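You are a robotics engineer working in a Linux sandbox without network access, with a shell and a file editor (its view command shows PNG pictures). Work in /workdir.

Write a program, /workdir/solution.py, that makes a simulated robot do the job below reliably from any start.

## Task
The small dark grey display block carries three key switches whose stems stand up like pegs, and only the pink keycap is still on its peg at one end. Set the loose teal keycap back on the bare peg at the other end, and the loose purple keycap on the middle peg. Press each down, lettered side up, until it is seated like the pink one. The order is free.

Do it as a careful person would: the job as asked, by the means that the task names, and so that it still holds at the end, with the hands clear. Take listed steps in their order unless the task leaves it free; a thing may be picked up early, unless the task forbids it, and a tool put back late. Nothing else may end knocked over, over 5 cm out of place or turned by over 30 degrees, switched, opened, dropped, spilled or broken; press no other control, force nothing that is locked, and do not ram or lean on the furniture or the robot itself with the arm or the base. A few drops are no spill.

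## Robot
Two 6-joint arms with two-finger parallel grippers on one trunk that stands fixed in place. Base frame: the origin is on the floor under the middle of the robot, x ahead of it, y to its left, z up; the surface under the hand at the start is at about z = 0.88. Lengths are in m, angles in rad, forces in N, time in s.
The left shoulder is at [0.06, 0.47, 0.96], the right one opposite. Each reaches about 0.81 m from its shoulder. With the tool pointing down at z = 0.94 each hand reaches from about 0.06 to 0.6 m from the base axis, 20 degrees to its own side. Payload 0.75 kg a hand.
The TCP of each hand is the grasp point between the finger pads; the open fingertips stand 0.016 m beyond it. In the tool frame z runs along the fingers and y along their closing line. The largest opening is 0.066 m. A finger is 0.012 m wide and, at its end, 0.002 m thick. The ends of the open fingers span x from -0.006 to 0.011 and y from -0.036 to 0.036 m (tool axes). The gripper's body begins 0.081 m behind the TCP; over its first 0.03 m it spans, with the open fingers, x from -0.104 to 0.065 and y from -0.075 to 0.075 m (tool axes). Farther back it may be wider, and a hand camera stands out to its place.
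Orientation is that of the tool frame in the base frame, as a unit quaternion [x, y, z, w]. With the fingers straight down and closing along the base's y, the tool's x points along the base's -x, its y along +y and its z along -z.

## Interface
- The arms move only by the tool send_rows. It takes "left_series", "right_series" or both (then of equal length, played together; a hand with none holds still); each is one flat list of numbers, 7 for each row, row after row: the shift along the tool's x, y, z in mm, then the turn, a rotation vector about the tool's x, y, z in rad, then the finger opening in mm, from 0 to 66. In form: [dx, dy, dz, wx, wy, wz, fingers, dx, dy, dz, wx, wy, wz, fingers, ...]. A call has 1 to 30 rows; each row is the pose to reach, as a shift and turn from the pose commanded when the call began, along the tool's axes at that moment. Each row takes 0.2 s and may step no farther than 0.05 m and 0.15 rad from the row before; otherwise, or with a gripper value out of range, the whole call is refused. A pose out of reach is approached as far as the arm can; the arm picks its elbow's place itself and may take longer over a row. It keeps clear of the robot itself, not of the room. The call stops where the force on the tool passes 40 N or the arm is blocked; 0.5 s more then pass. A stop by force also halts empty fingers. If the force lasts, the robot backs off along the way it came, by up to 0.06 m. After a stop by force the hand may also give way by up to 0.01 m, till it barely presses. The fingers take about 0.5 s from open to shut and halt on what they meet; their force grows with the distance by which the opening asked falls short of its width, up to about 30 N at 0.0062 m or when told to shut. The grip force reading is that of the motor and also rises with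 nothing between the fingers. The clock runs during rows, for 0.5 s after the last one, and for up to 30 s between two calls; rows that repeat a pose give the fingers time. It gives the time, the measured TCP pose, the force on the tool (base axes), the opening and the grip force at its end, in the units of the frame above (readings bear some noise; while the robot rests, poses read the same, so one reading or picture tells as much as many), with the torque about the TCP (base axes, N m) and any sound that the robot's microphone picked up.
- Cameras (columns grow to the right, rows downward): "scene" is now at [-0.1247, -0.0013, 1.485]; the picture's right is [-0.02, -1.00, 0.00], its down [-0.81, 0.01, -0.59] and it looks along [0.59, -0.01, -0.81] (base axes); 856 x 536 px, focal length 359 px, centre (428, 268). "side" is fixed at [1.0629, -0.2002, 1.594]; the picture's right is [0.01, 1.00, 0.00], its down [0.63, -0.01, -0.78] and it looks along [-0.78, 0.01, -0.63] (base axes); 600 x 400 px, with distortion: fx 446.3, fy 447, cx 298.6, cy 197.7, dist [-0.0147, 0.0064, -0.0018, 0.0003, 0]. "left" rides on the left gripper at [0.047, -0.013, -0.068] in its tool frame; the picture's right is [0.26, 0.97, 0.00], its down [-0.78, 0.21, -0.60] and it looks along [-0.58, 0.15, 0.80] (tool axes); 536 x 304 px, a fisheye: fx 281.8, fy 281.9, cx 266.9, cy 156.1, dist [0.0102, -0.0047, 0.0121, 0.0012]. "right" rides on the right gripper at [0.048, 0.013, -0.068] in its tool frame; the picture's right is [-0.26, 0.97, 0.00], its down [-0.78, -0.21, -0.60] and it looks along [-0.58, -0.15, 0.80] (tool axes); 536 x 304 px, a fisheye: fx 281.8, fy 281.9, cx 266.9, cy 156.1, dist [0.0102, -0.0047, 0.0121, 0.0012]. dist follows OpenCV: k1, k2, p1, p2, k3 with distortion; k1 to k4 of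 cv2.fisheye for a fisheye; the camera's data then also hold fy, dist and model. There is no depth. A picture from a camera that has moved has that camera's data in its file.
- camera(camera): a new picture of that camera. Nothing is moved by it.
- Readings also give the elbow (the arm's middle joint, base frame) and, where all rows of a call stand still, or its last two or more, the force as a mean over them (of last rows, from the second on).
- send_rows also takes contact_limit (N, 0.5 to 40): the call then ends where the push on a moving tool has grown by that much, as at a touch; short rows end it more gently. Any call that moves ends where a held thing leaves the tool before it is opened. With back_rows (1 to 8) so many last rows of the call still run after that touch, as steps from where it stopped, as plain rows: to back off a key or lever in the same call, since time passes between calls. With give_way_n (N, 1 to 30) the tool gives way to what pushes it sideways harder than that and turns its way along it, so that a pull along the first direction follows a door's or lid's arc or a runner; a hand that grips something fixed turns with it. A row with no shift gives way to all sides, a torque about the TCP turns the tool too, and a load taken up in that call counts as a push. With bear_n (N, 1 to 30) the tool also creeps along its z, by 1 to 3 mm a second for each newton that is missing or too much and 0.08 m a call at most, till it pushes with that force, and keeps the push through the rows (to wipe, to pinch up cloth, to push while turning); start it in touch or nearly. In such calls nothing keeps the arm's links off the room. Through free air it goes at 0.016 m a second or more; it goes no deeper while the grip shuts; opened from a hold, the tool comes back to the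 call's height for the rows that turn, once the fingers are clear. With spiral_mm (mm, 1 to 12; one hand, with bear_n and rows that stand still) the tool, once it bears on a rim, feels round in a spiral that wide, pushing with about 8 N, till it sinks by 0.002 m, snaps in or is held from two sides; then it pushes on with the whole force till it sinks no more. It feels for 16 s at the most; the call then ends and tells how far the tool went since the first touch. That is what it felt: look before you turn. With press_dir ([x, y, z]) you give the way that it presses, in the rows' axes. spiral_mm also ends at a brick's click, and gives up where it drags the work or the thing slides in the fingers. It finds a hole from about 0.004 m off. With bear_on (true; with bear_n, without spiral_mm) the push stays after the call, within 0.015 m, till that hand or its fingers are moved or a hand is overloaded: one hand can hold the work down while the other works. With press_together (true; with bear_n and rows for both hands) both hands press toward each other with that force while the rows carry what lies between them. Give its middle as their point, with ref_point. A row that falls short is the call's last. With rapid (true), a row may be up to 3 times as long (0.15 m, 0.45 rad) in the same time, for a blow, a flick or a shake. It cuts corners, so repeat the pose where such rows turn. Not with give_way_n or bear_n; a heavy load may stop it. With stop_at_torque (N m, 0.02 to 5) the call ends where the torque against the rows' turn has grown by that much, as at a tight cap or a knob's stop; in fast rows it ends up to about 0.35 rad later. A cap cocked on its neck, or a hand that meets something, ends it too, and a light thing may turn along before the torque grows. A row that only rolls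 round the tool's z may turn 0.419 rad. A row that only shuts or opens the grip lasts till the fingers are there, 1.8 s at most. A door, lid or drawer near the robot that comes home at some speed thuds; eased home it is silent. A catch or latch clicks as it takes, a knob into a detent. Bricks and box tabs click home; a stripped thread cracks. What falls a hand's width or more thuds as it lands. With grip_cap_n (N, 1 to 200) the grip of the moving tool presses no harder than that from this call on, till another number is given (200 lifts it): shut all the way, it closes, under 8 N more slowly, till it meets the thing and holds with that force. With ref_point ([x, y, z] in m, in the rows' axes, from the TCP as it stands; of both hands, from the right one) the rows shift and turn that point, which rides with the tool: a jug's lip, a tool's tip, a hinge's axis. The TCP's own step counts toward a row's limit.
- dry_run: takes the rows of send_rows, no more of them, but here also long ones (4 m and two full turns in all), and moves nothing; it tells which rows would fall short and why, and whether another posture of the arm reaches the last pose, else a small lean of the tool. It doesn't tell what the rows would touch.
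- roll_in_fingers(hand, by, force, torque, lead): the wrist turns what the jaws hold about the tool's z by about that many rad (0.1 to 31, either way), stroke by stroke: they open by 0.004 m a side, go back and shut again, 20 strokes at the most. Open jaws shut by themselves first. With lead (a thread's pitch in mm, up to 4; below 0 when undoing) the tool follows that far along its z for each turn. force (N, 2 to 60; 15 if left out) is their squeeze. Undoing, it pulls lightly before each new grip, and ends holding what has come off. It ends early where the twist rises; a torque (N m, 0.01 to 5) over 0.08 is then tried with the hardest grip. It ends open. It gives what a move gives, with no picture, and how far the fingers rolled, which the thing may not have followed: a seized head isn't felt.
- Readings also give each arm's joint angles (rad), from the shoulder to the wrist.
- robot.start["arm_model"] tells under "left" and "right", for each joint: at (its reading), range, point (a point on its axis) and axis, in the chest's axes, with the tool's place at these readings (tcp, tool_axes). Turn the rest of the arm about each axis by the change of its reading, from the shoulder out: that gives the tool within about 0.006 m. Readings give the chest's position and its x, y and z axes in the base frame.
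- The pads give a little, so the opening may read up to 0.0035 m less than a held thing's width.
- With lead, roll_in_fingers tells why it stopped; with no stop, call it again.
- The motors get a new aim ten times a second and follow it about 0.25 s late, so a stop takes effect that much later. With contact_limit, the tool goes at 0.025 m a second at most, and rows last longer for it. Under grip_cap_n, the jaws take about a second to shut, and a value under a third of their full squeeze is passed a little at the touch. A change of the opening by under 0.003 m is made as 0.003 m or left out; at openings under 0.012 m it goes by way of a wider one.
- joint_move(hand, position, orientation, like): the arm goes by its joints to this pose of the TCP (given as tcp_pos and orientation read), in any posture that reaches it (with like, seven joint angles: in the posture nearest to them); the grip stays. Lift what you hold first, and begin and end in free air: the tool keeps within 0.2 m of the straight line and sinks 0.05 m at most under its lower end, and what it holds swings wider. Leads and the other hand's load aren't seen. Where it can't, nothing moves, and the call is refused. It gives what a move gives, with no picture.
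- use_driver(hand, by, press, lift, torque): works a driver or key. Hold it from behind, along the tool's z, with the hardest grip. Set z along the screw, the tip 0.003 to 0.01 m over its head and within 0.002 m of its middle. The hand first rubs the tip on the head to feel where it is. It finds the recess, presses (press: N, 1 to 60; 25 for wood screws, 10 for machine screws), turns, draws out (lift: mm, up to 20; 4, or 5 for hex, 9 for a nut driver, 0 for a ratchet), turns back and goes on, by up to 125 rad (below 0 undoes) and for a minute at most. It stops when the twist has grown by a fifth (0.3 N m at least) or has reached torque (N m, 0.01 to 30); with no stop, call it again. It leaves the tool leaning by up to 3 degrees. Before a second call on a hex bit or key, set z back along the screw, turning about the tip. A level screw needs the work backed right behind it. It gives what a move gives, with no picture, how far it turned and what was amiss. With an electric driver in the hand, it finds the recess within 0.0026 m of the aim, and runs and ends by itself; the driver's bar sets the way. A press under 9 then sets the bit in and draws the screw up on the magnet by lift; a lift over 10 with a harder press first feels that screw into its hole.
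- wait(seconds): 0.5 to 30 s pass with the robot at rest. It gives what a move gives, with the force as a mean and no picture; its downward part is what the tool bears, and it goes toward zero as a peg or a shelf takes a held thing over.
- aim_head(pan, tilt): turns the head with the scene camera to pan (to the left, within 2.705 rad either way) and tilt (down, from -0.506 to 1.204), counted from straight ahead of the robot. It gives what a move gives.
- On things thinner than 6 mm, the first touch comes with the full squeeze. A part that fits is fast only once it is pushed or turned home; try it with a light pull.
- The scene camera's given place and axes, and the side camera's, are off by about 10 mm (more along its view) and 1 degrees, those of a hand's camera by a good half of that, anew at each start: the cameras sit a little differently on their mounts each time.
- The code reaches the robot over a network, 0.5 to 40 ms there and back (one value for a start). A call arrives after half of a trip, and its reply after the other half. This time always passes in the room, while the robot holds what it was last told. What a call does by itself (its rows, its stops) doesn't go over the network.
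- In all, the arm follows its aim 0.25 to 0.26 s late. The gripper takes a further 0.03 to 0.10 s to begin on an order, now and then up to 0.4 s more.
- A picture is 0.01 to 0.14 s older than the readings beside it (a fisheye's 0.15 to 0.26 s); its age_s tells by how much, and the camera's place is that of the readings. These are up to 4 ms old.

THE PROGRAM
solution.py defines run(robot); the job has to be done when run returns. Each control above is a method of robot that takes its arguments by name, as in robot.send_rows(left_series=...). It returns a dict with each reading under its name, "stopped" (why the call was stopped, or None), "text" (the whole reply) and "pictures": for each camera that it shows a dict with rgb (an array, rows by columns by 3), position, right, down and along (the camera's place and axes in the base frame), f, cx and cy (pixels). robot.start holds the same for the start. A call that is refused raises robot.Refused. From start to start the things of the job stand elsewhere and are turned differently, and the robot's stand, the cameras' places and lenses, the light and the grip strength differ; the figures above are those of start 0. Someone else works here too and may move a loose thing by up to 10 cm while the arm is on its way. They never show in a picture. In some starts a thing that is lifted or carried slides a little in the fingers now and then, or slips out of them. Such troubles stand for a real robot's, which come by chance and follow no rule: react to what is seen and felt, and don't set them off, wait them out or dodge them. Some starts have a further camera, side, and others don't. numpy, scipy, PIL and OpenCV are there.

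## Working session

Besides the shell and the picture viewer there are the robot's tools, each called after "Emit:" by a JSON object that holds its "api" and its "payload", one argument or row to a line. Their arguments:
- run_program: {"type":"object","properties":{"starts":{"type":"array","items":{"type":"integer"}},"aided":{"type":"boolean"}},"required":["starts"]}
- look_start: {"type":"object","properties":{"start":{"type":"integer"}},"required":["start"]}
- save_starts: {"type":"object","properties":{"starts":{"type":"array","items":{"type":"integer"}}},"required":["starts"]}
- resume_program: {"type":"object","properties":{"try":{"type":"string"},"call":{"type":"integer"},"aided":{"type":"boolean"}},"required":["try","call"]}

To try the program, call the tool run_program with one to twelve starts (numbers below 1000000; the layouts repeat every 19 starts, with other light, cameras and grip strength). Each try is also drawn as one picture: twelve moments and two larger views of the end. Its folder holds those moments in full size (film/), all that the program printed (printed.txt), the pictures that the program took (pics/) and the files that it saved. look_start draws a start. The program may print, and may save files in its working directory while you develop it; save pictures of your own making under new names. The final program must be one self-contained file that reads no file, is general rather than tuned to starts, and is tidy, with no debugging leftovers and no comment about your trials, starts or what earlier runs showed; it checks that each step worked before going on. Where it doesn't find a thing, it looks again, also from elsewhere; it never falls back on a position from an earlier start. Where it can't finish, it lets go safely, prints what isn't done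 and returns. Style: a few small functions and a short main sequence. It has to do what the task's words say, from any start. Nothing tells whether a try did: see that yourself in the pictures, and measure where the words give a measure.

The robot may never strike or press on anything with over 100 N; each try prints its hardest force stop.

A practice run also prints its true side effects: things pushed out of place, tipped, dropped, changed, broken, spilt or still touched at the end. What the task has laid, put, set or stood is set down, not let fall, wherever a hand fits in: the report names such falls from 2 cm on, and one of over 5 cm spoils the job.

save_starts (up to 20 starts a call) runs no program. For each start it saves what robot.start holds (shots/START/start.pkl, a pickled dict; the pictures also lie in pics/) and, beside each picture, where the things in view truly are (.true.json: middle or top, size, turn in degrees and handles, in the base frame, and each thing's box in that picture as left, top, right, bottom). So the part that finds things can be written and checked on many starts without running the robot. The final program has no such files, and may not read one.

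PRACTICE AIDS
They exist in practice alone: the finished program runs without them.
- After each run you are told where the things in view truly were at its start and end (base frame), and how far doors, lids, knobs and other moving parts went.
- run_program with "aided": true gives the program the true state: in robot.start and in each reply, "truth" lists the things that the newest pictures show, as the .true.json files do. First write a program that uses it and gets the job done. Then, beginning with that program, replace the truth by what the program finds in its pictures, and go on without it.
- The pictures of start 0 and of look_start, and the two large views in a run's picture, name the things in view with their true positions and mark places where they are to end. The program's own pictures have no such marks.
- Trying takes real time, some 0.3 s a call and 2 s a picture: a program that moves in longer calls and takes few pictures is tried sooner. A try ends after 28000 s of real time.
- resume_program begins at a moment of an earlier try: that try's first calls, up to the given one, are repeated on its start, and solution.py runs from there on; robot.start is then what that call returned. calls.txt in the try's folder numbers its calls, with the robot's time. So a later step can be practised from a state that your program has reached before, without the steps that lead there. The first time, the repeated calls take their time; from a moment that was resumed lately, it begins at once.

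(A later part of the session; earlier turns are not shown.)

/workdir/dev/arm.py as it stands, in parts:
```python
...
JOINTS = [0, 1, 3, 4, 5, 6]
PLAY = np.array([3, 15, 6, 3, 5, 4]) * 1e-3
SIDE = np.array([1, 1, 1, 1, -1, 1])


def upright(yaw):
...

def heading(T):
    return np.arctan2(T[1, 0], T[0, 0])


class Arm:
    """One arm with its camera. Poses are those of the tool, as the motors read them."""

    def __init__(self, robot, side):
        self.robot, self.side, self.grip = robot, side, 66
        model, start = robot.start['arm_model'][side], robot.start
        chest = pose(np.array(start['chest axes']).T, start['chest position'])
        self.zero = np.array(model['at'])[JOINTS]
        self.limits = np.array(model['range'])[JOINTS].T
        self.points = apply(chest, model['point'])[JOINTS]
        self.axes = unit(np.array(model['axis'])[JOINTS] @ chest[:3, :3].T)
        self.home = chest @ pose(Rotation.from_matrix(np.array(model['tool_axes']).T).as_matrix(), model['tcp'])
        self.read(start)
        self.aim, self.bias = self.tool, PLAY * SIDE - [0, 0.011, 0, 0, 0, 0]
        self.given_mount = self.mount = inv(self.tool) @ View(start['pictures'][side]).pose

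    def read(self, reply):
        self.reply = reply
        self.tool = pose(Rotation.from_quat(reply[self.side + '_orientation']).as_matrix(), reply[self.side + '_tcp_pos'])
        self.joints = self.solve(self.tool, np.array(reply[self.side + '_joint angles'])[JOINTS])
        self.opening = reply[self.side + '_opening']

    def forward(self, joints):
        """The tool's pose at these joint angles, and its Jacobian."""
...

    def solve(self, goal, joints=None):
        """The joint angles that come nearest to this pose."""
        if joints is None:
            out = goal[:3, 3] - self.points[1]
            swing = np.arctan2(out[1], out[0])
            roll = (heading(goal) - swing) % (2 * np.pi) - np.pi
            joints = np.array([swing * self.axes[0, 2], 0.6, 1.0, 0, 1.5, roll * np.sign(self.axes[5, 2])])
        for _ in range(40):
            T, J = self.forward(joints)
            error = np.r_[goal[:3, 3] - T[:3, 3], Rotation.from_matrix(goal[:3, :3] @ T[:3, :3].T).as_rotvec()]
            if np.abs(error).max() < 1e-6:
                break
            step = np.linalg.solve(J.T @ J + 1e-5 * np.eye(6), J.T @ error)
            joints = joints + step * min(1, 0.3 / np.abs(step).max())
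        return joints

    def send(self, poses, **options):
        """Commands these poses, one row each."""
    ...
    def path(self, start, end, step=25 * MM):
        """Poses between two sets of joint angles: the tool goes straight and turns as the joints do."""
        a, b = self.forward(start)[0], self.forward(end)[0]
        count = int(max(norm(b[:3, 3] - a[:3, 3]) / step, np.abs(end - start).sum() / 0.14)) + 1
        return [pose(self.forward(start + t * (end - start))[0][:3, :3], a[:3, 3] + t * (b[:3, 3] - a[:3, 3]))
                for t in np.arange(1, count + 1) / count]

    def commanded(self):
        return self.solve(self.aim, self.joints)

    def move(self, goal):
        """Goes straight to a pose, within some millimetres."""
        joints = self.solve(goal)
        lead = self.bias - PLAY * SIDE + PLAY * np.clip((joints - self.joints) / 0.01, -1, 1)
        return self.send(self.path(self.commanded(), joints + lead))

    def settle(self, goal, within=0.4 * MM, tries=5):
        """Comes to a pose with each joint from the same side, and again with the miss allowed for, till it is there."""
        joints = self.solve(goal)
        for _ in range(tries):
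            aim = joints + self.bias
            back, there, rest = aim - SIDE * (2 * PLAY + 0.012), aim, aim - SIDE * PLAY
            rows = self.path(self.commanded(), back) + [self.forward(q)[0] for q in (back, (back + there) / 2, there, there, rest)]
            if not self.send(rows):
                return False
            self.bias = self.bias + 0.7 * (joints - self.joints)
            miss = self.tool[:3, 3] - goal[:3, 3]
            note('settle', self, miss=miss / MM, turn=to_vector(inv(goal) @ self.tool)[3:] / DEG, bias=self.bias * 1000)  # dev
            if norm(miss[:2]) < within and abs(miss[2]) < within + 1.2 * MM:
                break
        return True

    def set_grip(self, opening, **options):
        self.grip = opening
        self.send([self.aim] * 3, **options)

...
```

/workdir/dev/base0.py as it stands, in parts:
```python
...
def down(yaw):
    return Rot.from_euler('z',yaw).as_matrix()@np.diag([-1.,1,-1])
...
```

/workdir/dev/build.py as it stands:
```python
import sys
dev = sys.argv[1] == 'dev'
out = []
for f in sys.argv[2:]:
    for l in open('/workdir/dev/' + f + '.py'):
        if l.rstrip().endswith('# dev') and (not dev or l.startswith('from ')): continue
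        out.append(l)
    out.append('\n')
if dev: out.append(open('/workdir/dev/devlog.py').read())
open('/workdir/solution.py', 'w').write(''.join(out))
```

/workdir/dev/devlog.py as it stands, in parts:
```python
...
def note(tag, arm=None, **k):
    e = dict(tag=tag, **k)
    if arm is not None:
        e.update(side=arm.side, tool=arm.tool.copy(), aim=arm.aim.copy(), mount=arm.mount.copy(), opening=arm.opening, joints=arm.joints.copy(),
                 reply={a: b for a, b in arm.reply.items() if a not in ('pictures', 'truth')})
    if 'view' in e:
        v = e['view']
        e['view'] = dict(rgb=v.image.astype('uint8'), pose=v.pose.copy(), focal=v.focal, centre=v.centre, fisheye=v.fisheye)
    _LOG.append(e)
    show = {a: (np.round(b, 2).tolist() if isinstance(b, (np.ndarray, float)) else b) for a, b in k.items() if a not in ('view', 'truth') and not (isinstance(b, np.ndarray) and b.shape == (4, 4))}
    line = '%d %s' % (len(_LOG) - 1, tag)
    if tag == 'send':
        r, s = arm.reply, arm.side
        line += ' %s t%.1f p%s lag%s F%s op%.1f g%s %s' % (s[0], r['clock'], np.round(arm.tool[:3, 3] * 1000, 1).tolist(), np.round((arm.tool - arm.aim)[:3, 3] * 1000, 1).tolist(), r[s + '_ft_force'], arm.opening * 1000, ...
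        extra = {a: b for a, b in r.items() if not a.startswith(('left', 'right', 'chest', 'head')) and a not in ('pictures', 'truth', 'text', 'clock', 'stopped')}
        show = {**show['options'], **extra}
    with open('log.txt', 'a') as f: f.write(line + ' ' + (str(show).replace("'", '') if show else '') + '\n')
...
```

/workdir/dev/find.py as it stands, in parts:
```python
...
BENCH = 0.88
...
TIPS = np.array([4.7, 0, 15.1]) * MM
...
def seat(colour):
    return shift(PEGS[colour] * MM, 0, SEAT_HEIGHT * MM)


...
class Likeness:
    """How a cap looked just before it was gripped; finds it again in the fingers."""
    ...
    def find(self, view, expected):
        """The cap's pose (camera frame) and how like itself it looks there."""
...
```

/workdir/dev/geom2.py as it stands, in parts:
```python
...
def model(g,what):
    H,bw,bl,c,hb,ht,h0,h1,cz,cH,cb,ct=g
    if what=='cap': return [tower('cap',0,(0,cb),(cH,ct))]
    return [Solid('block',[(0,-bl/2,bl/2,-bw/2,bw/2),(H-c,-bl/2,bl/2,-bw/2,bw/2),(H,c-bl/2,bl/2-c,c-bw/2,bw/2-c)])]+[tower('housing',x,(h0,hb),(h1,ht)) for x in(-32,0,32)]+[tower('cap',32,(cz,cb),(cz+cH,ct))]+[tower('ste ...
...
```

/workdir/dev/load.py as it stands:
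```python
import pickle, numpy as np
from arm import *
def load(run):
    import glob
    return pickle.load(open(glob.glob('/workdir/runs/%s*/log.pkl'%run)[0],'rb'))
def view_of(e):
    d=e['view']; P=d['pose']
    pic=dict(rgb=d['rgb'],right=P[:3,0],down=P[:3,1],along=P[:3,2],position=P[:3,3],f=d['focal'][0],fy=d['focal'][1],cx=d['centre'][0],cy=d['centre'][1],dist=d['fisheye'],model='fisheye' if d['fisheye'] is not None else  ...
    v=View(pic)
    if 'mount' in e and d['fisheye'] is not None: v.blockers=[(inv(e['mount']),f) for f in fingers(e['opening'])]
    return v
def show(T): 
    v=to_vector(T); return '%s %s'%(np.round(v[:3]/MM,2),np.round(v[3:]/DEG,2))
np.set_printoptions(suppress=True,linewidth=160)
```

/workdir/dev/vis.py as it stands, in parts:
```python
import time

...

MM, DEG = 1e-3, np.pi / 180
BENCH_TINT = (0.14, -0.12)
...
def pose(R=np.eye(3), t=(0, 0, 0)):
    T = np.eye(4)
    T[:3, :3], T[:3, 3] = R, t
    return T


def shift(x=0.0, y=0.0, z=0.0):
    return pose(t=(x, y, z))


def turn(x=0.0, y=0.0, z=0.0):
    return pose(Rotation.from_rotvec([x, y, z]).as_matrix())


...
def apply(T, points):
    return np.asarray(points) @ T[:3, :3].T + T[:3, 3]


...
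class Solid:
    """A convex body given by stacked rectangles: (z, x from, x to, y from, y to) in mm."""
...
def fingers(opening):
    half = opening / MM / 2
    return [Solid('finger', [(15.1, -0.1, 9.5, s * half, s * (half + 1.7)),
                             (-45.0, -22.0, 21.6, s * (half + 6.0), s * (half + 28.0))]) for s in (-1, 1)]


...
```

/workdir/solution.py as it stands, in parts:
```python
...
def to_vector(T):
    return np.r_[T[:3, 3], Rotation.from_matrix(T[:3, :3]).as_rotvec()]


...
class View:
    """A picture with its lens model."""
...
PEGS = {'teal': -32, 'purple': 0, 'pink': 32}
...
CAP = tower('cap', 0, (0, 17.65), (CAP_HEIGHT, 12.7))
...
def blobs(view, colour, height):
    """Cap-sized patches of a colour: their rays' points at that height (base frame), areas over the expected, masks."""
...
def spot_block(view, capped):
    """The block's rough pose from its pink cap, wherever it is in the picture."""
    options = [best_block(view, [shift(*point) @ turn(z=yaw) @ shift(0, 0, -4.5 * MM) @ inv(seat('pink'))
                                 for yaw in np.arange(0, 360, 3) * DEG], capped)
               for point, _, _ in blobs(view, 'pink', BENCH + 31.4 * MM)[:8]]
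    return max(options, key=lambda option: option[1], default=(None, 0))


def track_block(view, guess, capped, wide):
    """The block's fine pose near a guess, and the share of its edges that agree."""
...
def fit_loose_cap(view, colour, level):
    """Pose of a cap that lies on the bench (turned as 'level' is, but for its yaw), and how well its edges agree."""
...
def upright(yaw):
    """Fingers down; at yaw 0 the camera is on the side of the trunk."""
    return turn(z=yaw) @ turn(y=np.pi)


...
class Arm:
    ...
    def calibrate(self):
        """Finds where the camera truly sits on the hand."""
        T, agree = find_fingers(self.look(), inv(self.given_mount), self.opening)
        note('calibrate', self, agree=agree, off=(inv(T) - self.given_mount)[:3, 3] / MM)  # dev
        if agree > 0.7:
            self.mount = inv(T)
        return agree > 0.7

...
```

View /tmp/m.png

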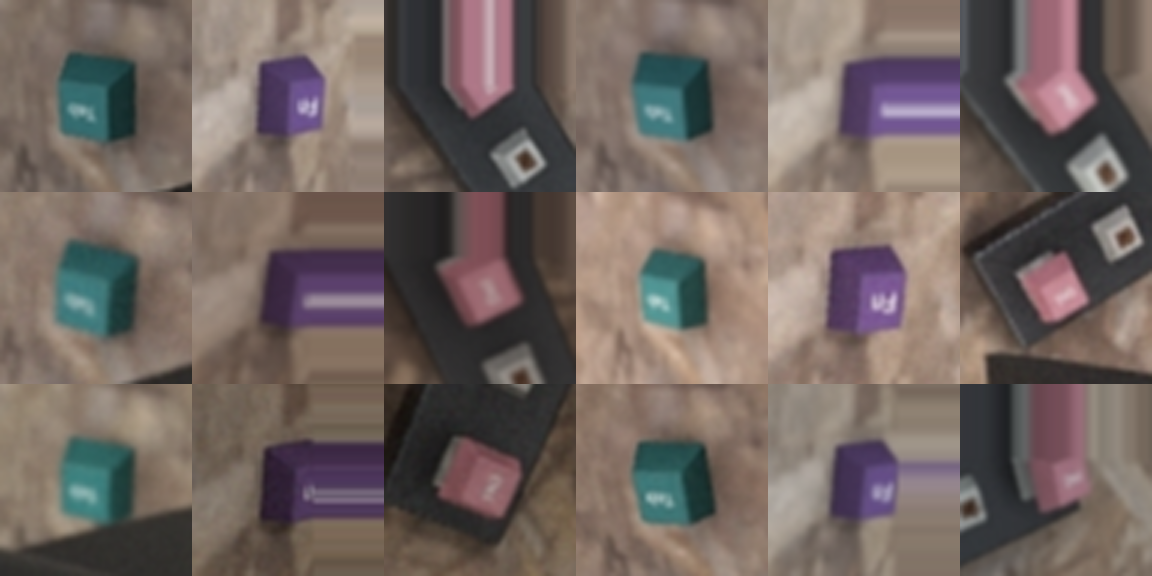

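```bash
cd /workdir/dev; python3 - <<'EOF'
s=open('arm.py').read()
s=s.replace("""SIDE = np.array([1, 1, 1, 1, -1, 1])
""","""SIDE = np.array([1, 1, 1, 1, -1, 1])
GIVE = np.array([0, 1 / 210, 1 / 330, 0, 0, 0])
""")
s=s.replace("""def heading(T):
    return np.arctan2(T[1, 0], T[0, 0])
""","""def heading(T):
    return np.arctan2(T[1, 0], T[0, 0])


def wrap(angle):
    return (angle + np.pi) % (2 * np.pi) - np.pi
""")
s=s.replace("""        self.read(start)
""","""        self.wrist = apply(inv(self.home), self.points[4])
        self.span = norm(self.points[2] - self.points[1]) + norm(self.points[4] - self.points[2])
        self.read(start)
""")
s=s.replace("""    def solve(self, goal, joints=None):
        \"\"\"The joint angles that come nearest to this pose.\"\"\"
        if joints is None:
            out = goal[:3, 3] - self.points[1]
            swing = np.arctan2(out[1], out[0])
            roll = (heading(goal) - swing) % (2 * np.pi) - np.pi
""","""    def posture(self, goal):
        \"\"\"What a pose asks of the arm: its swing, the share of its full stretch, the wrist's roll.\"\"\"
        out = apply(goal, self.wrist) - self.points[1]
        swing = np.arctan2(out[1], out[0])
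        return swing, norm(out) / self.span, wrap(heading(goal) - swing - np.pi)

    def within_reach(self, goal):
        \"\"\"The pose, leant towards the shoulder about the fingertips as far as it takes to reach it.\"\"\"
        for _ in range(80):
            swing, stretch, _ = self.posture(goal)
            if stretch < 0.99:
                break
            tips = apply(goal, TIPS)
            goal = shift(*tips) @ turn(np.sin(swing) * DEG / 2, -np.cos(swing) * DEG / 2) @ shift(*-tips) @ goal
        return goal

    def solve(self, goal, joints=None):
        \"\"\"The joint angles that come nearest to this pose.\"\"\"
        if joints is None:
            goal = self.within_reach(goal)
            swing, _, roll = self.posture(goal)
""")
s=s.replace("""        self.limits = np.array(model['range'])[JOINTS].T
""","")
s=s.replace("""    def settle(self, goal, within=0.4 * MM, tries=5):""","""    def travel(self, goal, clearance):
        \"\"\"Goes to a pose by way of a height at which the fingertips are clear of all things.\"\"\"
        for T in (self.tool, goal):
            missing = BENCH + clearance - apply(T, TIPS)[2]
            if missing > 3 * MM and not self.move(shift(z=missing) @ T):
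                return False
        return self.move(goal)

    def settle(self, goal, within=0.4 * MM, tries=4):""")
s=s.replace("""abs(miss[2]) < within + 1.2 * MM""","""abs(miss[2]) < within + 0.6 * MM""")
s=s.replace("""    def set_grip(self""","""    def push(self, depth, force):
        \"\"\"Lets the hand down by its shoulder alone, then bears straight down with about that force; gives what was heard.\"\"\"
        start, lever = self.commanded(), -self.forward(self.joints)[1][2]
        low = start.copy()
        low[1] = self.joints[1] + self.bias[1] + depth / lever[1]
        end = low + force * lever * GIVE
        self.send(self.path(start, low, 3 * MM) + self.path(low, end, 4 * MM) + [self.forward(end)[0]] * 2)
        return self.reply.get('heard')

    def relax(self):
        \"\"\"Stays where it is and presses on nothing.\"\"\"
        return self.send(self.path(self.commanded(), self.joints + self.bias - SIDE * PLAY, 8 * MM))

    def set_grip(self""")
open('arm.py','w').write(s)
EOF
cat > plan.py <<'EOF'
from arm import *  # dev

GRIP_HEIGHT, OPEN, CLEAR = 4.5 * MM, 34, 50 * MM
LEANS = np.arange(-36, 37, 4) * DEG
HAND = fingers(OPEN * MM) + [Solid('body', [(-81, -104, 65, -75, 75), (-120, -104, 65, -75, 75)]),
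                             Solid('camera', [(-50, 30, 75, -35, 35), (-90, 30, 75, -35, 35)])]
BULK = MM * np.array([(x, y, 16) for x in range(-50, 51, 5) for y in (-20, -10, 10, 20)]
                     + [(x, y, 36) for x in range(-40, 41, 5) for y in (-8, 0, 8)])
Carry = namedtuple('Carry', 'cost arm source target grip')


def grasp(lean):
    """The tool's pose in the frame of the cap that it grips by its sloping sides."""
    touch = TIPS + [4 * MM * np.clip(lean / (20 * DEG), -1, 1), 0, 0]
    return shift(z=GRIP_HEIGHT) @ turn(y=np.pi - lean) @ shift(*-touch)


def quarter_turns(T):
    return [T @ turn(z=k * np.pi / 2) for k in range(4)]


def nearest_turn(T, like):
    return min(quarter_turns(T), key=lambda option: abs(wrap(heading(option) - heading(like))))


def strain(arm, tool):
    """The cost of a pose near the end of the arm's reach or roll."""
    _, stretch, roll = arm.posture(tool)
    return (max(stretch - 0.94, 0) / 0.025) ** 3 + abs(roll / (130 * DEG)) ** 2 + (max(abs(roll) - 140 * DEG, 0) / (5 * DEG)) ** 2


def crowding(tool, block):
    """The cost of a hand that comes near the block at this pose."""
    points = apply(inv(tool) @ block, BULK)
    gap = min((points @ part.normals.T - part.levels).max(1).min() for part in HAND)
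    return (max(10 * MM - gap, 0) / (3 * MM)) ** 2


def pose_cost(arm, cap, grip, block):
    """The cost of gripping a cap at this pose; on the block, the camera sees most when it looks across the row."""
    cost = strain(arm, cap @ grip)
    if cap[2, 3] > block[2, 3] + 15 * MM:
        return cost + 0.7 * abs(np.cos(heading(cap) - heading(block)))
    return cost + crowding(cap @ grip, block) if cost < 50 else cost


def best_carry(arms, source, target, block):
    """The easiest way for one hand to take a cap from one pose to another, each up to quarter turns."""
    options, ends = [], (quarter_turns(source), quarter_turns(target))
    for arm in arms:
        for lean in LEANS:
            grip = grasp(lean)
            (a, start), (b, end) = [min(((pose_cost(arm, T, grip, block), T) for T in turns), key=first) for turns in ends]
            options.append(Carry(a + b + (lean / (10 * DEG)) ** 2, arm, start, end, grip))
    return min(options, key=first)


def free_spots(cap, block, others):
    """Poses on the bench near a cap's place that are clear of the block and of other caps."""
    spots = [shift(x, y, cap[2, 3]) for x in cap[0, 3] + np.arange(-0.075, 0.02, 0.025) for y in np.arange(-0.09, 0.13, 0.03)]
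    return [spot @ turn(z=yaw * DEG) for spot in spots for yaw in (0, 30, 60)
            if norm(apply(block, BULK)[:, :2] - spot[:2, 3], axis=1).min() > 35 * MM
            and all(norm(other[:2, 3] - spot[:2, 3]) > 50 * MM for other in others)]


def plan(arms, cap, peg, block, others):
    """The next carry: to the peg, or, where no hand reaches both well, to a spot from which the other hand takes it on."""
    direct = best_carry(arms, cap, peg, block)
    options = [(direct.cost, direct)]
    if direct.cost > 5:
        giver = min(arms, key=lambda arm: norm(cap[:3, 3] - arm.points[1]))
        for spot in free_spots(cap, block, others):
            leg = best_carry([giver], cap, spot, block)
            if leg.cost + 3 < min(options, key=first)[0]:
                options.append((leg.cost + 3 + best_carry(arms, spot, peg, block).cost, leg))
    return min(options, key=first)[1]
EOF
sed -i 's/^import time$/import time\nfrom collections import namedtuple\nfrom operator import itemgetter/; s/^MM, DEG = 1e-3, np.pi \/ 180/first = itemgetter(0)\nMM, DEG = 1e-3, np.pi \/ 180/' vis.py
cat > t14.py <<'EOF'
from load import *
from plan import *
import json,glob,time
for s in range(19):
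    st=pickle.load(open('/workdir/shots/%d/start.pkl'%s,'rb'))
    class R: start=st
    arms=[Arm(R,'left'),Arm(R,'right')]
    th=[t for f in glob.glob('/workdir/shots/%d/pics/*.true.json'%s) for t in json.load(open(f))['things']]
    b=[t for t in th if 'display' in t['name']][0]
    P=lambda t:shift(*t['centre'][:2],BENCH)@turn(z=t['yaw']*DEG)
    caps=sorted([t for t in th if t['name']=='keycap' and t['centre'][2]<.886 and abs(t['centre'][1])<.3],key=lambda t:t['centre'][1])
    B=P(b); out='%2d blk %s %4d'%(s,b['centre'][:2],b['yaw'])
    for c,T in (('teal',P(caps[-1])),('purple',P(caps[0]))):
        out+=' | '
        for k in range(3):
            t=time.time(); p=plan(arms,T,B@seat(c),B,[]); t=time.time()-t
            lean=np.arcsin(p.grip[0,2])/DEG; ps=[p.arm.posture(x@p.grip) for x in (p.source,p.target)]
            out+=' %s c%.1f lean%.0f s%.3f/%.3f r%.0f/%.0f'%(p.arm.side[0],p.cost,lean,ps[0][1],ps[1][1],ps[0][2]/DEG,ps[1][2]/DEG)
            if p.target[2,3]>.89: out+=' along' if abs(np.cos(heading(p.target)-heading(B)))>.5 else ' across'; break
            out+=' ->%s (%.0fs)'%(np.round(p.target[:2,3],3),t); T=p.target
    print(out)
EOF
python3 t14.py
```

```text
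 0 blk [0.481, 0.041]  -86 |  l c1.8 lean12 s0.767/0.951 r37/50 across |  l c6.6 lean20 s0.954/0.961 r-41/55 across
 1 blk [0.319, 0.061]  -79 |  l c0.4 lean0 s0.810/0.802 r43/67 across |  r c3.2 lean12 s0.829/0.964 r41/39 along
 2 blk [0.308, 0.07] -149 |  l c0.1 lean0 s0.809/0.833 r43/-5 across |  r c3.5 lean16 s0.811/0.950 r43/-37 along
 3 blk [0.312, -0.003] -163 |  l c0.1 lean0 s0.810/0.945 r43/-14 across |  r c0.2 lean0 s0.882/0.923 r38/45 across
 4 blk [0.478, 0.11]   67 |  l c0.5 lean4 s0.793/0.954 r44/21 across |  r c0.1 lean0 s0.882/0.931 r38/-30 ->[0.33 0.  ] (2s) l c0.2 lean4 s0.909/0.937 r0/18 across
 5 blk [0.295, 0.033]  -64 |  l c0.6 lean0 s0.866/0.814 r-42/87 across |  r c0.4 lean4 s0.805/0.945 r43/-40 across
 6 blk [0.274, 0.002]  -33 |  l c0.3 lean0 s0.810/0.855 r43/-55 across |  r c0.1 lean0 s0.882/0.906 r38/-9 across
 7 blk [0.274, 0.13]   83 |  l c0.3 lean0 s0.759/0.761 r38/53 across |  l c1.5 lean8 s0.961/0.695 r-34/54 across
 8 blk [0.281, 0.079]  106 |  l c0.5 lean0 s0.810/0.841 r43/77 across |  r c3.5 lean16 s0.811/0.949 r43/41 along
 9 blk [0.431, 0.024]  -54 |  l c0.6 lean0 s0.866/0.946 r-42/86 across |  r c4.3 lean20 s0.739/0.953 r48/-19 across
10 blk [0.256, 0.084]  -79 |  l c0.4 lean0 s0.758/0.720 r38/72 across |  l c1.6 lean8 s0.961/0.756 r-34/77 across
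11 blk [0.299, 0.012]  -21 |  l c0.2 lean0 s0.758/0.864 r38/-46 across |  r c0.2 lean0 s0.944/0.937 r-54/5 across
12 blk [0.291, 0.029] -154 |  l c0.1 lean0 s0.810/0.877 r43/-5 across |  r c0.4 lean0 s0.882/0.953 r38/50 across
13 blk [0.462, 0.068]  -58 |  l c0.4 lean0 s0.810/0.930 r43/76 across |  r c0.1 lean0 s0.882/0.890 r38/-28 ->[ 0.33 -0.03] (2s) l c1.4 lean8 s0.927/0.941 r2/-14 along
14 blk [0.364, 0.021]  -38 |  l c0.4 lean0 s0.866/0.891 r-42/-70 across |  r c1.0 lean8 s0.788/0.954 r44/-6 across
15 blk [0.438, 0.04]  176 |  l c3.8 lean-16 s0.931/0.954 r-38/128 across |  r c0.2 lean0 s0.821/0.889 r42/-28 ->[ 0.33 -0.03] (2s) l c1.1 lean8 s0.927/0.958 r2/-47 across
16 blk [0.273, 0.003]  178 |  l c0.2 lean0 s0.810/0.921 r43/-29 across |  r c0.1 lean0 s0.882/0.906 r38/22 across
17 blk [0.353, 0.072]  -88 |  l c0.3 lean0 s0.759/0.825 r38/53 across |  l c1.6 lean8 s0.962/0.840 r-34/58 across
18 blk [0.346, 0.124]  -69 |  l c0.4 lean0 s0.759/0.746 r38/69 across |  l c1.6 lean8 s0.961/0.779 r-34/74 across
```

```bash
cd /workdir/dev; cat > job.py <<'EOF'
from plan import *  # dev

HOVER = 3.5 * MM


class Trouble(Exception):
    """A step did not work; the job goes on from a fresh look."""


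def park(arm):
    arm.travel(shift(0.33, 0.36 if arm.side == 'left' else -0.36, 1.06) @ upright(0), 0.09)


def views(robot, arms):
    """Pictures of the bench from one place after another."""
    for pan, tilt in ((0, 0.95), (0.25, 0.8), (-0.25, 0.8)):
        robot.aim_head(pan=pan, tilt=tilt)
        time.sleep(0.3)
        yield View(robot.camera(camera='scene')['pictures']['scene'])
    if 'side' in robot.start['pictures']:
        yield View(robot.camera(camera='side')['pictures']['side'])
    for arm in arms:
        for x, y in ((0.36, 0.1), (0.46, 0.2), (0.28, 0.05)):
            arm.travel(shift(x, y if arm.side == 'left' else -y, 1.0) @ upright(0), 0.09)
            yield arm.look()
        park(arm)


def survey(robot, arms, capped, colour):
    """Rough poses of the block and of the loose caps; looks on till it has the block and the cap of this colour."""
    block, caps = None, {}
    for view in views(robot, arms):
        if block is None:
            found, score = spot_block(view, capped)
            block = found if score > 0.75 else None
        for name in set(PEGS) - capped - set(caps):
            for point, _, _ in blobs(view, name, BENCH + 4 * MM)[:1]:
                caps[name] = shift(*point[:2], BENCH)
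        note('survey', view=view, block=None if block is None else to_vector(block), caps={k: np.round(v[:2, 3], 3).tolist() for k, v in caps.items()})  # dev
        if block is not None and (colour is None or colour in caps):
            return block, caps
    raise Trouble('the block was not found' if block is None else 'it was not found')


def see_cap(arm, colour, like):
    """The loose cap's pose as the hand's camera has it, and the picture."""
    view = arm.look()
    cap, agree = fit_loose_cap(view, colour, like)
    note('cap', arm, T=cap, agree=float(agree), v=None if cap is None else to_vector(cap) / np.r_[[MM] * 3, [DEG] * 3])  # dev
    if agree < 0.7:
        raise Trouble('it was not seen lying flat where it had been')
    return nearest_turn(cap, like), view


def inspect(arms, colour, rough):
    """Looks at a cap from above with the nearer hand; gives that hand and the cap's pose."""
    arm = min(arms, key=lambda arm: norm(rough[:3, 3] - arm.points[1]))
    facing = rough @ turn(z=arm.posture(rough @ upright(0))[0] / 2)
    arm.travel(shift(z=CLEAR) @ facing @ grasp(0), CLEAR)
    return arm, see_cap(arm, colour, facing)[0]


class Hold:
    """A cap in the fingers: how it looks and where it sits in the tool's frame."""

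    def __init__(self, arm, colour, cap, view):
        self.arm, self.colour, self.likeness = arm, colour, Likeness(view, inv(view.pose) @ cap, colour)
        arm.set_grip(0, grip_cap_n=5)
        arm.set_grip(0, grip_cap_n=200)
        self.width, self.gripped = arm.opening, inv(arm.tool) @ cap
        self.gripped[1, 3] = 0
        self.gripped = self.pose = self.gripped @ turn(z=np.arctan2(self.gripped[1, 0], -self.gripped[1, 1]))
        self.look()

    def look(self):
        """Takes a picture and measures the cap anew; as its sides slope, the opening tells how far it has slid down."""
        view, arm = self.arm.look(), self.arm
        expected = self.gripped @ shift(z=(arm.opening - self.width) / 0.6)
        T, likeness = self.likeness.find(view, inv(arm.mount) @ expected)
        self.pose = arm.mount @ T
        note('held', arm, held=self.pose, like=float(likeness), op=arm.opening / MM, d=to_vector(inv(self.gripped) @ self.pose) / np.r_[[MM] * 3, [DEG] * 3])  # dev
        if likeness < 0.7 or not 9 * MM < arm.opening < 19 * MM:
            raise Trouble('it is not in the fingers as it should be')
        view.blockers.append((T, CAP))
        return view

    def tool_at(self, target, height):
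        return target @ shift(z=height) @ inv(self.pose)


def pick(arm, colour, cap, grip):
    """Brings the fingers round the cap by sight and grips it."""
    arm.set_grip(OPEN)
    arm.travel(shift(z=40 * MM) @ cap @ grip, CLEAR)
    for step in range(7):
        seen, view = see_cap(arm, colour, cap)
        if norm(seen[:3, 3] - cap[:3, 3]) > 30 * MM or abs(wrap(heading(seen) - heading(cap))) > 15 * DEG:
            raise Trouble('it was moved')
        cap = seen
        miss = to_vector(inv(cap) @ arm.tool @ inv(grip))
        note('miss', arm, miss=miss / np.r_[[MM] * 3, [DEG] * 3])  # dev
        if (np.abs(miss) < np.r_[1.0 * MM, 1.2 * MM, 0.7 * MM, 2 * DEG, 5 * DEG, 2 * DEG] * (1 + 0.3 * max(step - 3, 0))).all():
            return Hold(arm, colour, cap, view)
        arm.settle(shift(z=12 * MM * (norm(miss[:3]) > 22 * MM)) @ cap @ grip, 0.8 * MM)
    raise Trouble('the fingers did not come to lie round it')


def let_go(arm):
    arm.relax()
    arm.set_grip(28)
    arm.move(shift(z=35 * MM) @ arm.tool)


def set_down(hold, spot):
    """Sets the cap on the bench, feeling for it."""
    arm = hold.arm
    arm.travel(hold.tool_at(spot, 15 * MM), CLEAR)
    hold.look()
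    arm.settle(hold.tool_at(spot, 6 * MM), 2 * MM)
    for _ in range(6):
        before = arm.tool[2, 3]
        arm.push(4 * MM, 0)
        if before - arm.tool[2, 3] < 1 * MM:
            return let_go(arm)
    raise Trouble('the bench was not felt under it')


def sight(hold, block, peg, capped, wide=False):
    """The block, the peg's seat and the held cap's offset from that seat, all from one picture."""
    view = hold.look()
    block, agree = track_block(view, block, capped, wide)
    peg = nearest_turn(block @ seat(hold.colour), peg)
    miss = to_vector(inv(peg) @ hold.arm.tool @ hold.pose)
    note('sight', hold.arm, block=block, capped=list(capped), agree=float(agree), miss=miss / np.r_[[MM] * 3, [DEG] * 3], b=block[:3, 3] / MM)  # dev
    if agree < 0.6:
        raise Trouble('the block was not seen where it had been')
    return block, peg, miss


def press_on(hold, block, peg, capped):
    """Lines the cap up over its peg by sight and presses it home; gives the block's pose."""
    arm = hold.arm
    arm.travel(hold.tool_at(peg, 20 * MM), CLEAR)
    block, peg, miss = sight(hold, block, peg, capped, True)
    arm.settle(hold.tool_at(peg, 9 * MM), 1.5 * MM)
    block, peg, miss = sight(hold, block, peg, capped)
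    for offset in MM * np.array(OFFSETS):
        for step in range(6):
            arm.settle(hold.tool_at(peg @ shift(*offset), HOVER))
            block, peg, miss = sight(hold, block, peg, capped)
            if norm(miss[:2] - offset) < (0.45 + 0.1 * step) * MM and norm(miss[3:]) < 4 * DEG:
                break
        heard = arm.push(miss[2] + 1 * MM, 16)
        block, peg, miss = sight(hold, block, peg, capped)
        note('pressed', offset=offset / MM, heard=heard)  # dev
        if heard:
            return block
        arm.relax()
        arm.move(shift(z=6 * MM) @ arm.tool)
        block, peg, miss = sight(hold, block, peg, capped)
    raise Trouble('it did not snap on')


OFFSETS = [(0, 0), (0, 0), (0.8, 0), (-0.8, 0)]


def fetch_and_seat(robot, arms, colour, capped):
    """One carry of a cap; tells whether that seated it."""
    block, caps = survey(robot, arms, capped, colour)
    looker, cap = inspect(arms, colour, caps.pop(colour))
    carry = plan(arms, cap, block @ seat(colour), block, caps.values())
    note('plan', side=carry.arm.side, cost=carry.cost, lean=np.arcsin(carry.grip[0, 2]) / DEG, yaws=np.array([heading(carry.source), heading(carry.target)]) / DEG, to=carry.target[:3, 3] / MM)  # dev
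    if carry.arm is not looker:
        park(looker)
    hold = pick(carry.arm, colour, carry.source, carry.grip)
    if carry.target[2, 3] < block[2, 3] + 15 * MM:
        set_down(hold, carry.target)
        return False
    press_on(hold, block, carry.target, capped)
    let_go(carry.arm)
    carry.arm.look()
    return True


def run(robot):
    arms, capped = [Arm(robot, 'left'), Arm(robot, 'right')], {'pink'}
    for arm in arms:
        park(arm)
        arm.calibrate()
    for colour in ('teal', 'purple'):
        for _ in range(3):
            try:
                if fetch_and_seat(robot, arms, colour, capped):
                    capped.add(colour)
            except Trouble as trouble:
                print(colour, trouble)
                note('trouble', what=str(trouble))  # dev
                return
            for arm in arms:
                park(arm)
            if colour in capped:
                break
EOF
cat > /workdir/dev/b.sh <<'EOF'
cd /workdir; python3 dev/build.py ${1:-dev} vis find arm plan job $2 && python3 -c "import ast;ast.parse(open('/workdir/solution.py').read())" && wc -l solution.py
EOF
cat > /workdir/dev/sl.sh <<'EOF'
# short log
for r in "$@"; do for d in /workdir/runs/$r*; do echo "== $d"; grep -v "^[0-9]* \(look\|settle\|send\)" $d/log.txt | cut -c1-170; done; done
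EOF
sed -i "s/    show = {a: (np.round(b, 2)/    show = {a: (np.round(b, 2)/; s/if a not in ('view', 'truth')/if a not in ('view', 'truth', 'capped')/" devlog.py
sh b.sh
```

```text
916 solution.py
```

Emit:
{"api": "run_program", "payload": {
  "starts": [1,3,0]
}}

```text
start 1: the program ran to its end; ended at 33 s after 21 calls; force stops 0; side effects: cap holder/cap is still touched; picture: runs/012_start1/film.png
truly, at the start (base frame, m): keycap display block middle [0.319, 0.061, 0.893], turned -79.0 degrees; keycap middle [0.325, 0.03, 0.911], turned -79.0 degrees; keycap middle [0.38, -0.07, 0.884], turned -90.0 degrees; keycap middle [0.4, 0.15, 0.884], turned -90.0 degrees; divider strip middle [0.65, 0.193, 0.881], turned -91.0 degrees; red test key middle [0.55, -0.386, 0.915], slid to -0.0 (shut 0.0, open 0.004)
truly, at the end (base frame, m): keycap display block middle [0.319, 0.061, 0.893], turned -79.0 degrees; keycap middle [0.4, 0.15, 0.885], turned -90.0 degrees; keycap middle [0.325, 0.03, 0.911], turned -79.0 degrees; keycap middle [0.38, -0.07, 0.884], turned -90.0 degrees; red test key middle [0.55, -0.386, 0.915], slid to -0.0 (shut 0.0, open 0.004); yellow test key middle [0.55, -0.41, 0.915], slid to -0.0 (shut 0.0, open 0.004); green test key middle [0.55, -0.434, 0.915], slid to -0.0 (shut 0.0, open 0.004); divider strip middle [0.65, 0.193, 0.881], turned -91.0 degrees; blue test key middle [0.55, -0.458, 0.915], slid to -0.0 (shut 0.0, open 0.004); number-pad switch plate middle [0.7, 0.044, 0.881], turned -89.0 degrees; key tester middle [0.58, -0.43, 0.894], turned -90.0 degrees; key tester switch middle [0.598, -0.474, 0.908], turned to 9.0 degrees (shut 9.0, open -9.0); five-light frame plate middle [0.664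, 0.39, 0.882], turned -91.0 degrees; red-stem key switch middle [0.547, -0.565, 0.892], turned -66.0 degrees; red-stem key switch middle [0.584, -0.562, 0.892], turned -91.0 degrees; switch tray middle [0.565, -0.6, 0.889], turned -88.0 degrees
truly, parts that move: red test key slides from 0 (shut) to 4 (open) mm: -0 at the start, -0 to -0 on the way, -0 at the end; blue test key slides from 0 (shut) to 4 (open) mm: -0 at the start, -0 to -0 on the way, -0 at the end; yellow test key slides from 0 (shut) to 4 (open) mm: -0 at the start, -0 to -0 on the way, -0 at the end; green test key slides from 0 (shut) to 4 (open) mm: -0 at the start, -0 to -0 on the way, -0 at the end; key tester switch turns from 9 (shut) to -9 (open) degrees: 9 at the start, 9 to 9 on the way, 9 at the end
teal it is not in the fingers as it should be

start 3: the program ran to its end; ended at 38 s after 25 calls; force stops 0; side effects: cap holder/cap is still touched; picture: runs/012_start3/film.png
truly, at the start (base frame, m): keycap display block middle [0.312, -0.003, 0.893], turned -163.0 degrees; keycap middle [0.281, -0.013, 0.911], turned -163.0 degrees; keycap middle [0.4, 0.15, 0.884], turned -90.0 degrees; keycap middle [0.38, -0.07, 0.884], turned -90.0 degrees; divider strip middle [0.65, 0.193, 0.881], turned -91.0 degrees; red test key middle [0.55, -0.386, 0.915], slid to -0.0 (shut 0.0, open 0.004); number-pad switch plate middle [0.7, 0.044, 0.881], turned -89.0 degrees; yellow test key middle [0.55, -0.41, 0.915], slid to -0.0 (shut 0.0, open 0.004); five-light frame plate middle [0.664, 0.391, 0.882], turned -91.0 degrees
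truly, at the end (base frame, m): keycap display block middle [0.312, -0.003, 0.893], turned -163.0 degrees; keycap middle [0.4, 0.15, 0.885], turned -89.0 degrees; keycap middle [0.281, -0.013, 0.911], turned -163.0 degrees; keycap middle [0.38, -0.07, 0.884], turned -90.0 degrees; red test key middle [0.55, -0.386, 0.915], slid to -0.0 (shut 0.0, open 0.004); yellow test key middle [0.55, -0.41, 0.915], slid to -0.0 (shut 0.0, open 0.004); green test key middle [0.55, -0.434, 0.915], slid to -0.0 (shut 0.0, open 0.004); divider strip middle [0.65, 0.193, 0.881], turned -91.0 degrees; blue test key middle [0.55, -0.458, 0.915], slid to -0.0 (shut 0.0, open 0.004); number-pad switch plate middle [0.7, 0.044, 0.881], turned -89.0 degrees; key tester middle [0.58, -0.43, 0.894], turned -90.0 degrees; key tester switch middle [0.598, -0.474, 0.908], turned to 9.0 degrees (shut 9.0, open -9.0); red-stem key switch middle [0.547, -0.565, 0.892], turned -66.0 degrees; five-light frame plate middle [0.664, 0.391, 0.882], turned -91.0 degrees; red-stem key switch middle [0.585, -0.562, 0.892], turned -91.0 degrees; switch tray middle [0.565, -0.6, 0.889], turned -88.0 degrees
truly, parts that move: red test key slides from 0 (shut) to 4 (open) mm: -0 at the start, -0 to -0 on the way, -0 at the end; yellow test key slides from 0 (shut) to 4 (open) mm: -0 at the start, -0 to -0 on the way, -0 at the end; green test key slides from 0 (shut) to 4 (open) mm: -0 at the start, -0 to -0 on the way, -0 at the end; blue test key slides from 0 (shut) to 4 (open) mm: -0 at the start, -0 to -0 on the way, -0 at the end; key tester switch turns from 9 (shut) to -9 (open) degrees: 9 at the start, 9 to 9 on the way, 9 at the end
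teal it is not in the fingers as it should be

start 0: the program ran to its end; ended at 57 s after 37 calls; force stops 1, the hardest at 40 N; side effects: cap holder/cap is still touched; picture: runs/012_start0/film.png
truly, at the start (base frame, m): keycap display block middle [0.481, 0.041, 0.893], turned -86.0 degrees; index card middle [0.43, -0.85, 0.88], turned -86.0 degrees; keycap middle [0.45, 0.2, 0.884], turned -90.0 degrees; blue-stem key switch middle [0.596, -0.59, 0.892], turned -71.0 degrees; keycap middle [0.483, 0.009, 0.911], turned -86.0 degrees; brown-stem key switch middle [0.597, -0.548, 0.892], turned -96.0 degrees; keycap middle [0.43, -0.02, 0.884], turned -90.0 degrees; red-stem key switch middle [0.597, -0.515, 0.892], turned -66.0 degrees; switch tray middle [0.615, -0.55, 0.889], turned -88.0 degrees; blue-stem key switch middle [0.635, -0.587, 0.892], turned -69.0 degrees; brown-stem key switch middle [0.634, -0.55, 0.892], turned -66.0 degrees; red-stem key switch middle [0.635, -0.512, 0.892], turned -91.0 degrees; ink pad middle [0.404, -1.01, 0.887], turned -90.0 degrees; parts scale middle [0.65, -0.86, 0.889], turned -90.0 degrees; blue test key middle [0.6, -0.408, 0.915], slid to -0.0 (shut 0.0, open 0.004); ink pad lid middle [0.477, -1.01, 0.882], turned to 180.0 degrees (shut 0.0, open 180.0)
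truly, at the end (base frame, m): keycap display block middle [0.481, 0.041, 0.893], turned -86.0 degrees; keycap middle [0.45, 0.199, 0.884], turned -90.0 degrees; keycap middle [0.483, 0.009, 0.911], turned -86.0 degrees; keycap middle [0.43, -0.02, 0.884], turned -90.0 degrees; divider strip middle [0.7, 0.243, 0.881], turned -91.0 degrees; number-pad switch plate middle [0.75, 0.094, 0.881], turned -89.0 degrees; yellow test key middle [0.6, -0.36, 0.915], slid to -0.0 (shut 0.0, open 0.004); green test key middle [0.6, -0.384, 0.915], slid to -0.0 (shut 0.0, open 0.004); red test key middle [0.6, -0.336, 0.915], slid to -0.0 (shut 0.0, open 0.004); blue test key middle [0.6, -0.408, 0.915], slid to -0.0 (shut 0.0, open 0.004); five-light frame plate middle [0.714, 0.44, 0.882], turned -91.0 degrees; key tester middle [0.63, -0.38, 0.894], turned -90.0 degrees; red-stem key switch middle [0.597, -0.515, 0.892], turned -66.0 degrees; key tester switch middle [0.648, -0.424, 0.908], turned to 9.0 degrees (shut 9.0, open -9.0); brown-stem key switch middle [0.597, -0.548, 0.892], turned -96.0 degrees; red-stem key switch middle [0.635, -0.512, 0.892], turned -91.0 degrees
truly, parts that move: blue test key slides from 0 (shut) to 4 (open) mm: -0 at the start, -0 to -0 on the way, -0 at the end; ink pad lid turns from 0 (shut) to 180 (open) degrees: 180 at the start, 180 to 180 on the way, 180 at the end; green test key slides from 0 (shut) to 4 (open) mm: -0 at the start, -0 to -0 on the way, -0 at the end; yellow test key slides from 0 (shut) to 4 (open) mm: -0 at the start, -0 to -0 on the way, -0 at the end; red test key slides from 0 (shut) to 4 (open) mm: -0 at the start, -0 to -0 on the way, -0 at the end; key tester switch turns from 9 (shut) to -9 (open) degrees: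 9 at the start, 9 to 9 on the way, 9 at the end
teal it is not in the fingers as it should be
```

```bash
cd /workdir; sh dev/sl.sh 012_start1; cut -c1-170 runs/012_start0/log.txt
```

```text
== /workdir/runs/012_start1
2 calibrate {agree: 1.0, off: [-6.06, -0.1, 5.05]}
5 calibrate {agree: 1.0, off: [-1.91, 2.73, 1.08]}
6 survey {block: [0.31, 0.07, 0.88, 0.0, -0.0, -1.36], caps: {purple: [0.368, -0.057], teal: [0.385, 0.16]}}
9 cap {agree: 0.96, v: [402.84, 154.0, 879.76, 2.58, 0.3, 1.03]}
10 plan {side: left, cost: 0.39, lean: 0.0, yaws: [1.03, 12.0], to: [300.47, 102.13, 906.9]}
15 cap {agree: 0.95, v: [402.33, 152.69, 879.43, 2.38, 1.31, 0.95]}
16 miss {miss: [-1.18, 2.4, 41.86, -0.19, -1.04, 0.28]}
24 cap {agree: 0.96, v: [401.32, 151.4, 879.59, 2.32, 1.21, 0.76]}
25 miss {miss: [1.0, 1.46, 11.71, -0.14, 0.08, 0.32]}
29 cap {agree: 0.96, v: [401.03, 150.82, 879.85, 2.45, 0.6, 0.8]}
30 miss {miss: [0.44, 0.11, -0.28, -0.32, 0.59, 0.04]}
34 held {like: 0.4, op: 14.1, d: [-1.79, 0.05, -0.01, -4.49, 8.46, 1.37]}
35 trouble {what: it is not in the fingers as it should be}
0 send l t3.8 p[329.7, 360.7, 1063.2] lag[2.0, -1.3, -2.5] F[12.8, -6.6, 6.4] op66.0 g0.0  
1 look 
2 calibrate {agree: 1.0, off: [-2.51, 0.86, 7.24]}
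3 send r t8.9 p[323.9, -362.1, 1064.3] lag[-2.7, -1.6, -1.4] F[-10.3, -5.3, -8.3] op66.0 g0.1  
4 look 
5 calibrate {agree: 1.0, off: [-1.91, -4.3, -6.89]}
6 survey {block: [0.5, 0.05, 0.88, -0.0, -0.0, -1.47], caps: {teal: [0.469, 0.207], purple: [0.444, -0.013]}}
7 send l t14.7 p[475.9, 205.9, 952.0] lag[1.0, 2.3, 2.6] F[-18.1, 12.1, -5.4] op66.0 g0.0  
8 look 
9 cap {agree: 0.97, v: [453.86, 212.02, 876.47, 5.09, 1.17, -4.24]}
10 plan {side: left, cost: 2.25, lean: 12.0, yaws: [-4.18, 6.0], to: [492.21, 78.34, 906.9]}
11 send l t16.7 p[476.0, 205.4, 952.1] lag[1.1, 1.8, 2.7] F[-9.8, 5.8, 0.6] op34.0 g0.0  
12 send l t19.1 p[457.7, 208.6, 944.4] lag[0.5, -0.7, -11.9] F[17.7, -11.9, 1.5] op34.0 g0.0  
13 send l t19.9 p[458.6, 208.8, 942.3] lag[0.9, -1.8, 5.6] F[5.3, -3.2, 5.8] op34.0 g0.1  
14 look 
15 cap {agree: 0.92, v: [454.62, 207.63, 879.17, 6.42, 0.25, -4.03]}
16 miss {miss: [-1.27, 7.99, 40.08, -1.85, 0.51, -0.3]}
17 send l t22.4 p[458.5, 204.7, 915.2] lag[-0.3, -0.0, -1.8] F[-0.7, 1.6, 0.8] op34.0 g0.2  
18 settle {miss: [0.07, -0.34, 3.44], turn: [0.45, -0.11, -0.15], bias: [4.31, 8.93, 6.8, -1.52, -5.84, 6.57]}
19 send l t24.1 p[457.3, 203.0, 913.1] lag[-1.5, -2.0, -1.5] F[4.0, -3.7, 1.5] op34.0 g0.1  
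20 settle {miss: [-1.13, -2.04, 1.34], turn: [0.11, -0.1, -0.11], bias: [0.97, 10.22, 7.98, -1.76, -7.22, 2.54]}
21 send l t25.9 p[458.2, 204.2, 911.5] lag[-1.4, -2.2, -2.2] F[4.3, -3.8, 1.9] op34.0 g0.0  
22 settle {miss: [-0.23, -0.84, -0.26], turn: [-0.01, 0.14, -0.2], bias: [0.1, 8.39, 10.55, -2.86, -9.54, -0.17]}
23 send l t27.6 p[459.4, 206.6, 912.2] lag[-0.3, -0.4, -1.6] F[-0.7, 1.1, -0.2] op34.0 g0.2  
24 settle {miss: [0.97, 1.56, 0.44], turn: [0.15, -0.13, 0.35], bias: [3.18, 10.66, 7.89, -3.54, -6.13, 7.27]}
25 look 
26 cap {agree: 0.89, v: [453.79, 203.84, 880.85, 5.78, -1.36, -4.85]}
27 miss {miss: [1.63, 6.61, 9.95, 0.54, 1.56, 0.36]}
28 send l t30.2 p[457.3, 201.4, 901.4] lag[-0.3, -0.8, -1.9] F[1.0, 0.1, -0.8] op34.0 g0.1  
29 settle {miss: [0.3, -0.05, -0.16], turn: [-0.07, 0.02, -0.26], bias: [3.17, 9.52, 9.32, -3.06, -7.16, 3.92]}
30 look 
31 cap {agree: 0.95, v: [453.71, 201.85, 881.44, 6.17, -2.29, -4.98]}
32 miss {miss: [-0.26, 2.15, -0.95, -0.4, 0.97, 0.3]}
33 send l t32.6 p[456.7, 199.0, 901.7] lag[-0.3, -1.1, -2.4] F[-0.3, -0.1, 0.0] op34.0 g0.0  
34 settle {miss: [0.13, -0.32, -0.48], turn: [0.0, -0.11, 0.13], bias: [2.62, 9.03, 8.68, -1.85, -5.16, 4.13]}
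35 look 
36 cap {agree: 0.95, v: [454.12, 201.84, 881.54, 6.4, -2.38, -4.65]}
37 miss {miss: [-0.12, 0.19, -0.89, -0.25, -0.09, -0.48]}
38 send l t35.2 p[453.7, 200.5, 899.9] lag[-3.6, 0.2, -4.6] F[-5.2, 3.8, -3.9] op34.0 g0.1  
39 settle {miss: [-3.26, 1.26, -2.38], turn: [-0.08, 0.57, -0.09], bias: [2.22, 10.58, 1.25, -5.46, -5.45, 3.05]}
40 send l t36.9 p[457.7, 199.2, 904.3] lag[-1.9, -0.2, -1.9] F[1.3, 0.1, -1.1] op34.0 g0.0  
41 settle {miss: [0.74, -0.04, 2.02], turn: [0.14, -0.24, 0.06], bias: [2.83, 13.07, 1.92, -5.28, -4.96, 5.05]}
42 send l t38.7 p[459.7, 198.3, 904.9] lag[0.7, -1.1, 0.1] F[0.7, -0.8, 0.0] op34.0 g0.1  
43 settle {miss: [2.74, -0.94, 2.62], turn: [-0.14, -0.34, -0.25], bias: [2.82, 10.73, 11.48, -1.74, -9.89, 1.92]}
44 send l t40.4 p[457.6, 199.6, 901.5] lag[0.5, -0.5, -1.5] F[6.3, -4.4, 1.0] op34.0 g0.1  
45 settle {miss: [0.64, 0.36, -0.78], turn: [0.05, -0.02, 0.2], bias: [4.07, 9.79, 11.05, -2.11, -7.67, 5.47]}
46 look 
47 cap {agree: 0.95, v: [454.25, 201.54, 881.57, 6.54, -2.57, -4.67]}
48 miss {miss: [0.76, 0.77, -1.07, -0.16, 0.05, -0.26]}
49 send l t43.1 p[455.1, 200.0, 902.8] lag[-1.6, 0.5, -0.7] F[-5.0, 4.5, -1.2] op34.0 g0.1  
50 settle {miss: [-1.92, 1.1, 0.49], turn: [-0.05, -0.07, 0.18], bias: [3.06, 15.05, 3.53, -0.48, -5.52, 5.38]}
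51 send l t44.8 p[457.6, 196.7, 901.8] lag[-0.5, -2.0, -1.4] F[-0.7, 0.1, -1.1] op34.0 g0.1  
52 settle {miss: [0.58, -2.2, -0.51], turn: [0.15, 0.18, -0.18], bias: [2.22, 10.32, 10.5, -4.01, -8.32, 4.65]}
53 send l t46.6 p[457.1, 199.0, 901.0] lag[-0.6, -1.2, -2.6] F[-0.2, 1.0, -1.0] op34.0 g0.1  
54 settle {miss: [0.08, 0.1, -1.31], turn: [-0.06, -0.06, 0.07], bias: [1.98, 9.15, 8.88, -2.3, -5.66, 3.74]}
55 look 
56 cap {agree: 0.95, v: [454.34, 201.45, 881.77, 6.34, -2.52, -4.64]}
57 miss {miss: [0.01, 0.21, -1.49, 0.2, -0.1, -0.12]}
58 send l t49.0 p[455.5, 200.2, 901.0] lag[-2.2, 0.0, -3.7] F[-4.8, 5.1, -2.3] op34.0 g0.1  
59 settle {miss: [-1.63, 1.32, -1.51], turn: [-0.26, 0.03, -0.08], bias: [0.86, 10.87, 2.05, 1.1, -3.46, -1.21]}
60 send l t50.8 p[458.8, 199.2, 904.6] lag[-0.0, -0.1, -1.1] F[-1.3, 1.9, -0.5] op34.0 g0.0  
61 settle {miss: [1.67, 0.32, 2.09], turn: [0.23, -0.0, 0.2], bias: [3.9, 11.51, 6.49, -2.49, -5.71, 7.14]}
62 send l t52.5 p[457.8, 198.5, 903.0] lag[0.1, -0.5, -1.3] F[2.1, 0.2, -0.3] op34.0 g0.1  
63 settle {miss: [0.67, -0.38, 0.49], turn: [-0.07, -0.08, -0.34], bias: [3.57, 10.39, 9.31, -1.22, -7.29, 2.4]}
64 look 
65 cap {agree: 0.98, v: [454.45, 201.68, 881.7, 6.68, -2.59, -4.52]}
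66 miss {miss: [0.9, -0.63, 0.31, -0.42, -0.07, 0.17]}
67 send l t55.9 p[457.2, 198.1, 902.7] lag[-0.5, -0.9, -1.6] F[3.2, -2.0, 1.8] op14.5 g6.9  {grip_cap_n: 5}
68 send l t56.9 p[458.1, 198.3, 908.4] lag[0.4, -0.7, 4.1] F[-6.1, 4.0, 0.3] op0.0 g20.3 stopped in row 1 (left hand): the force on the tool passed its limit at 40 N (the
69 look 
70 held {like: 0.23, op: 0.0, d: [-1.65, 0.07, -0.01, -30.59, 0.88, 0.2]}
71 trouble {what: it is not in the fingers as it should be}
```

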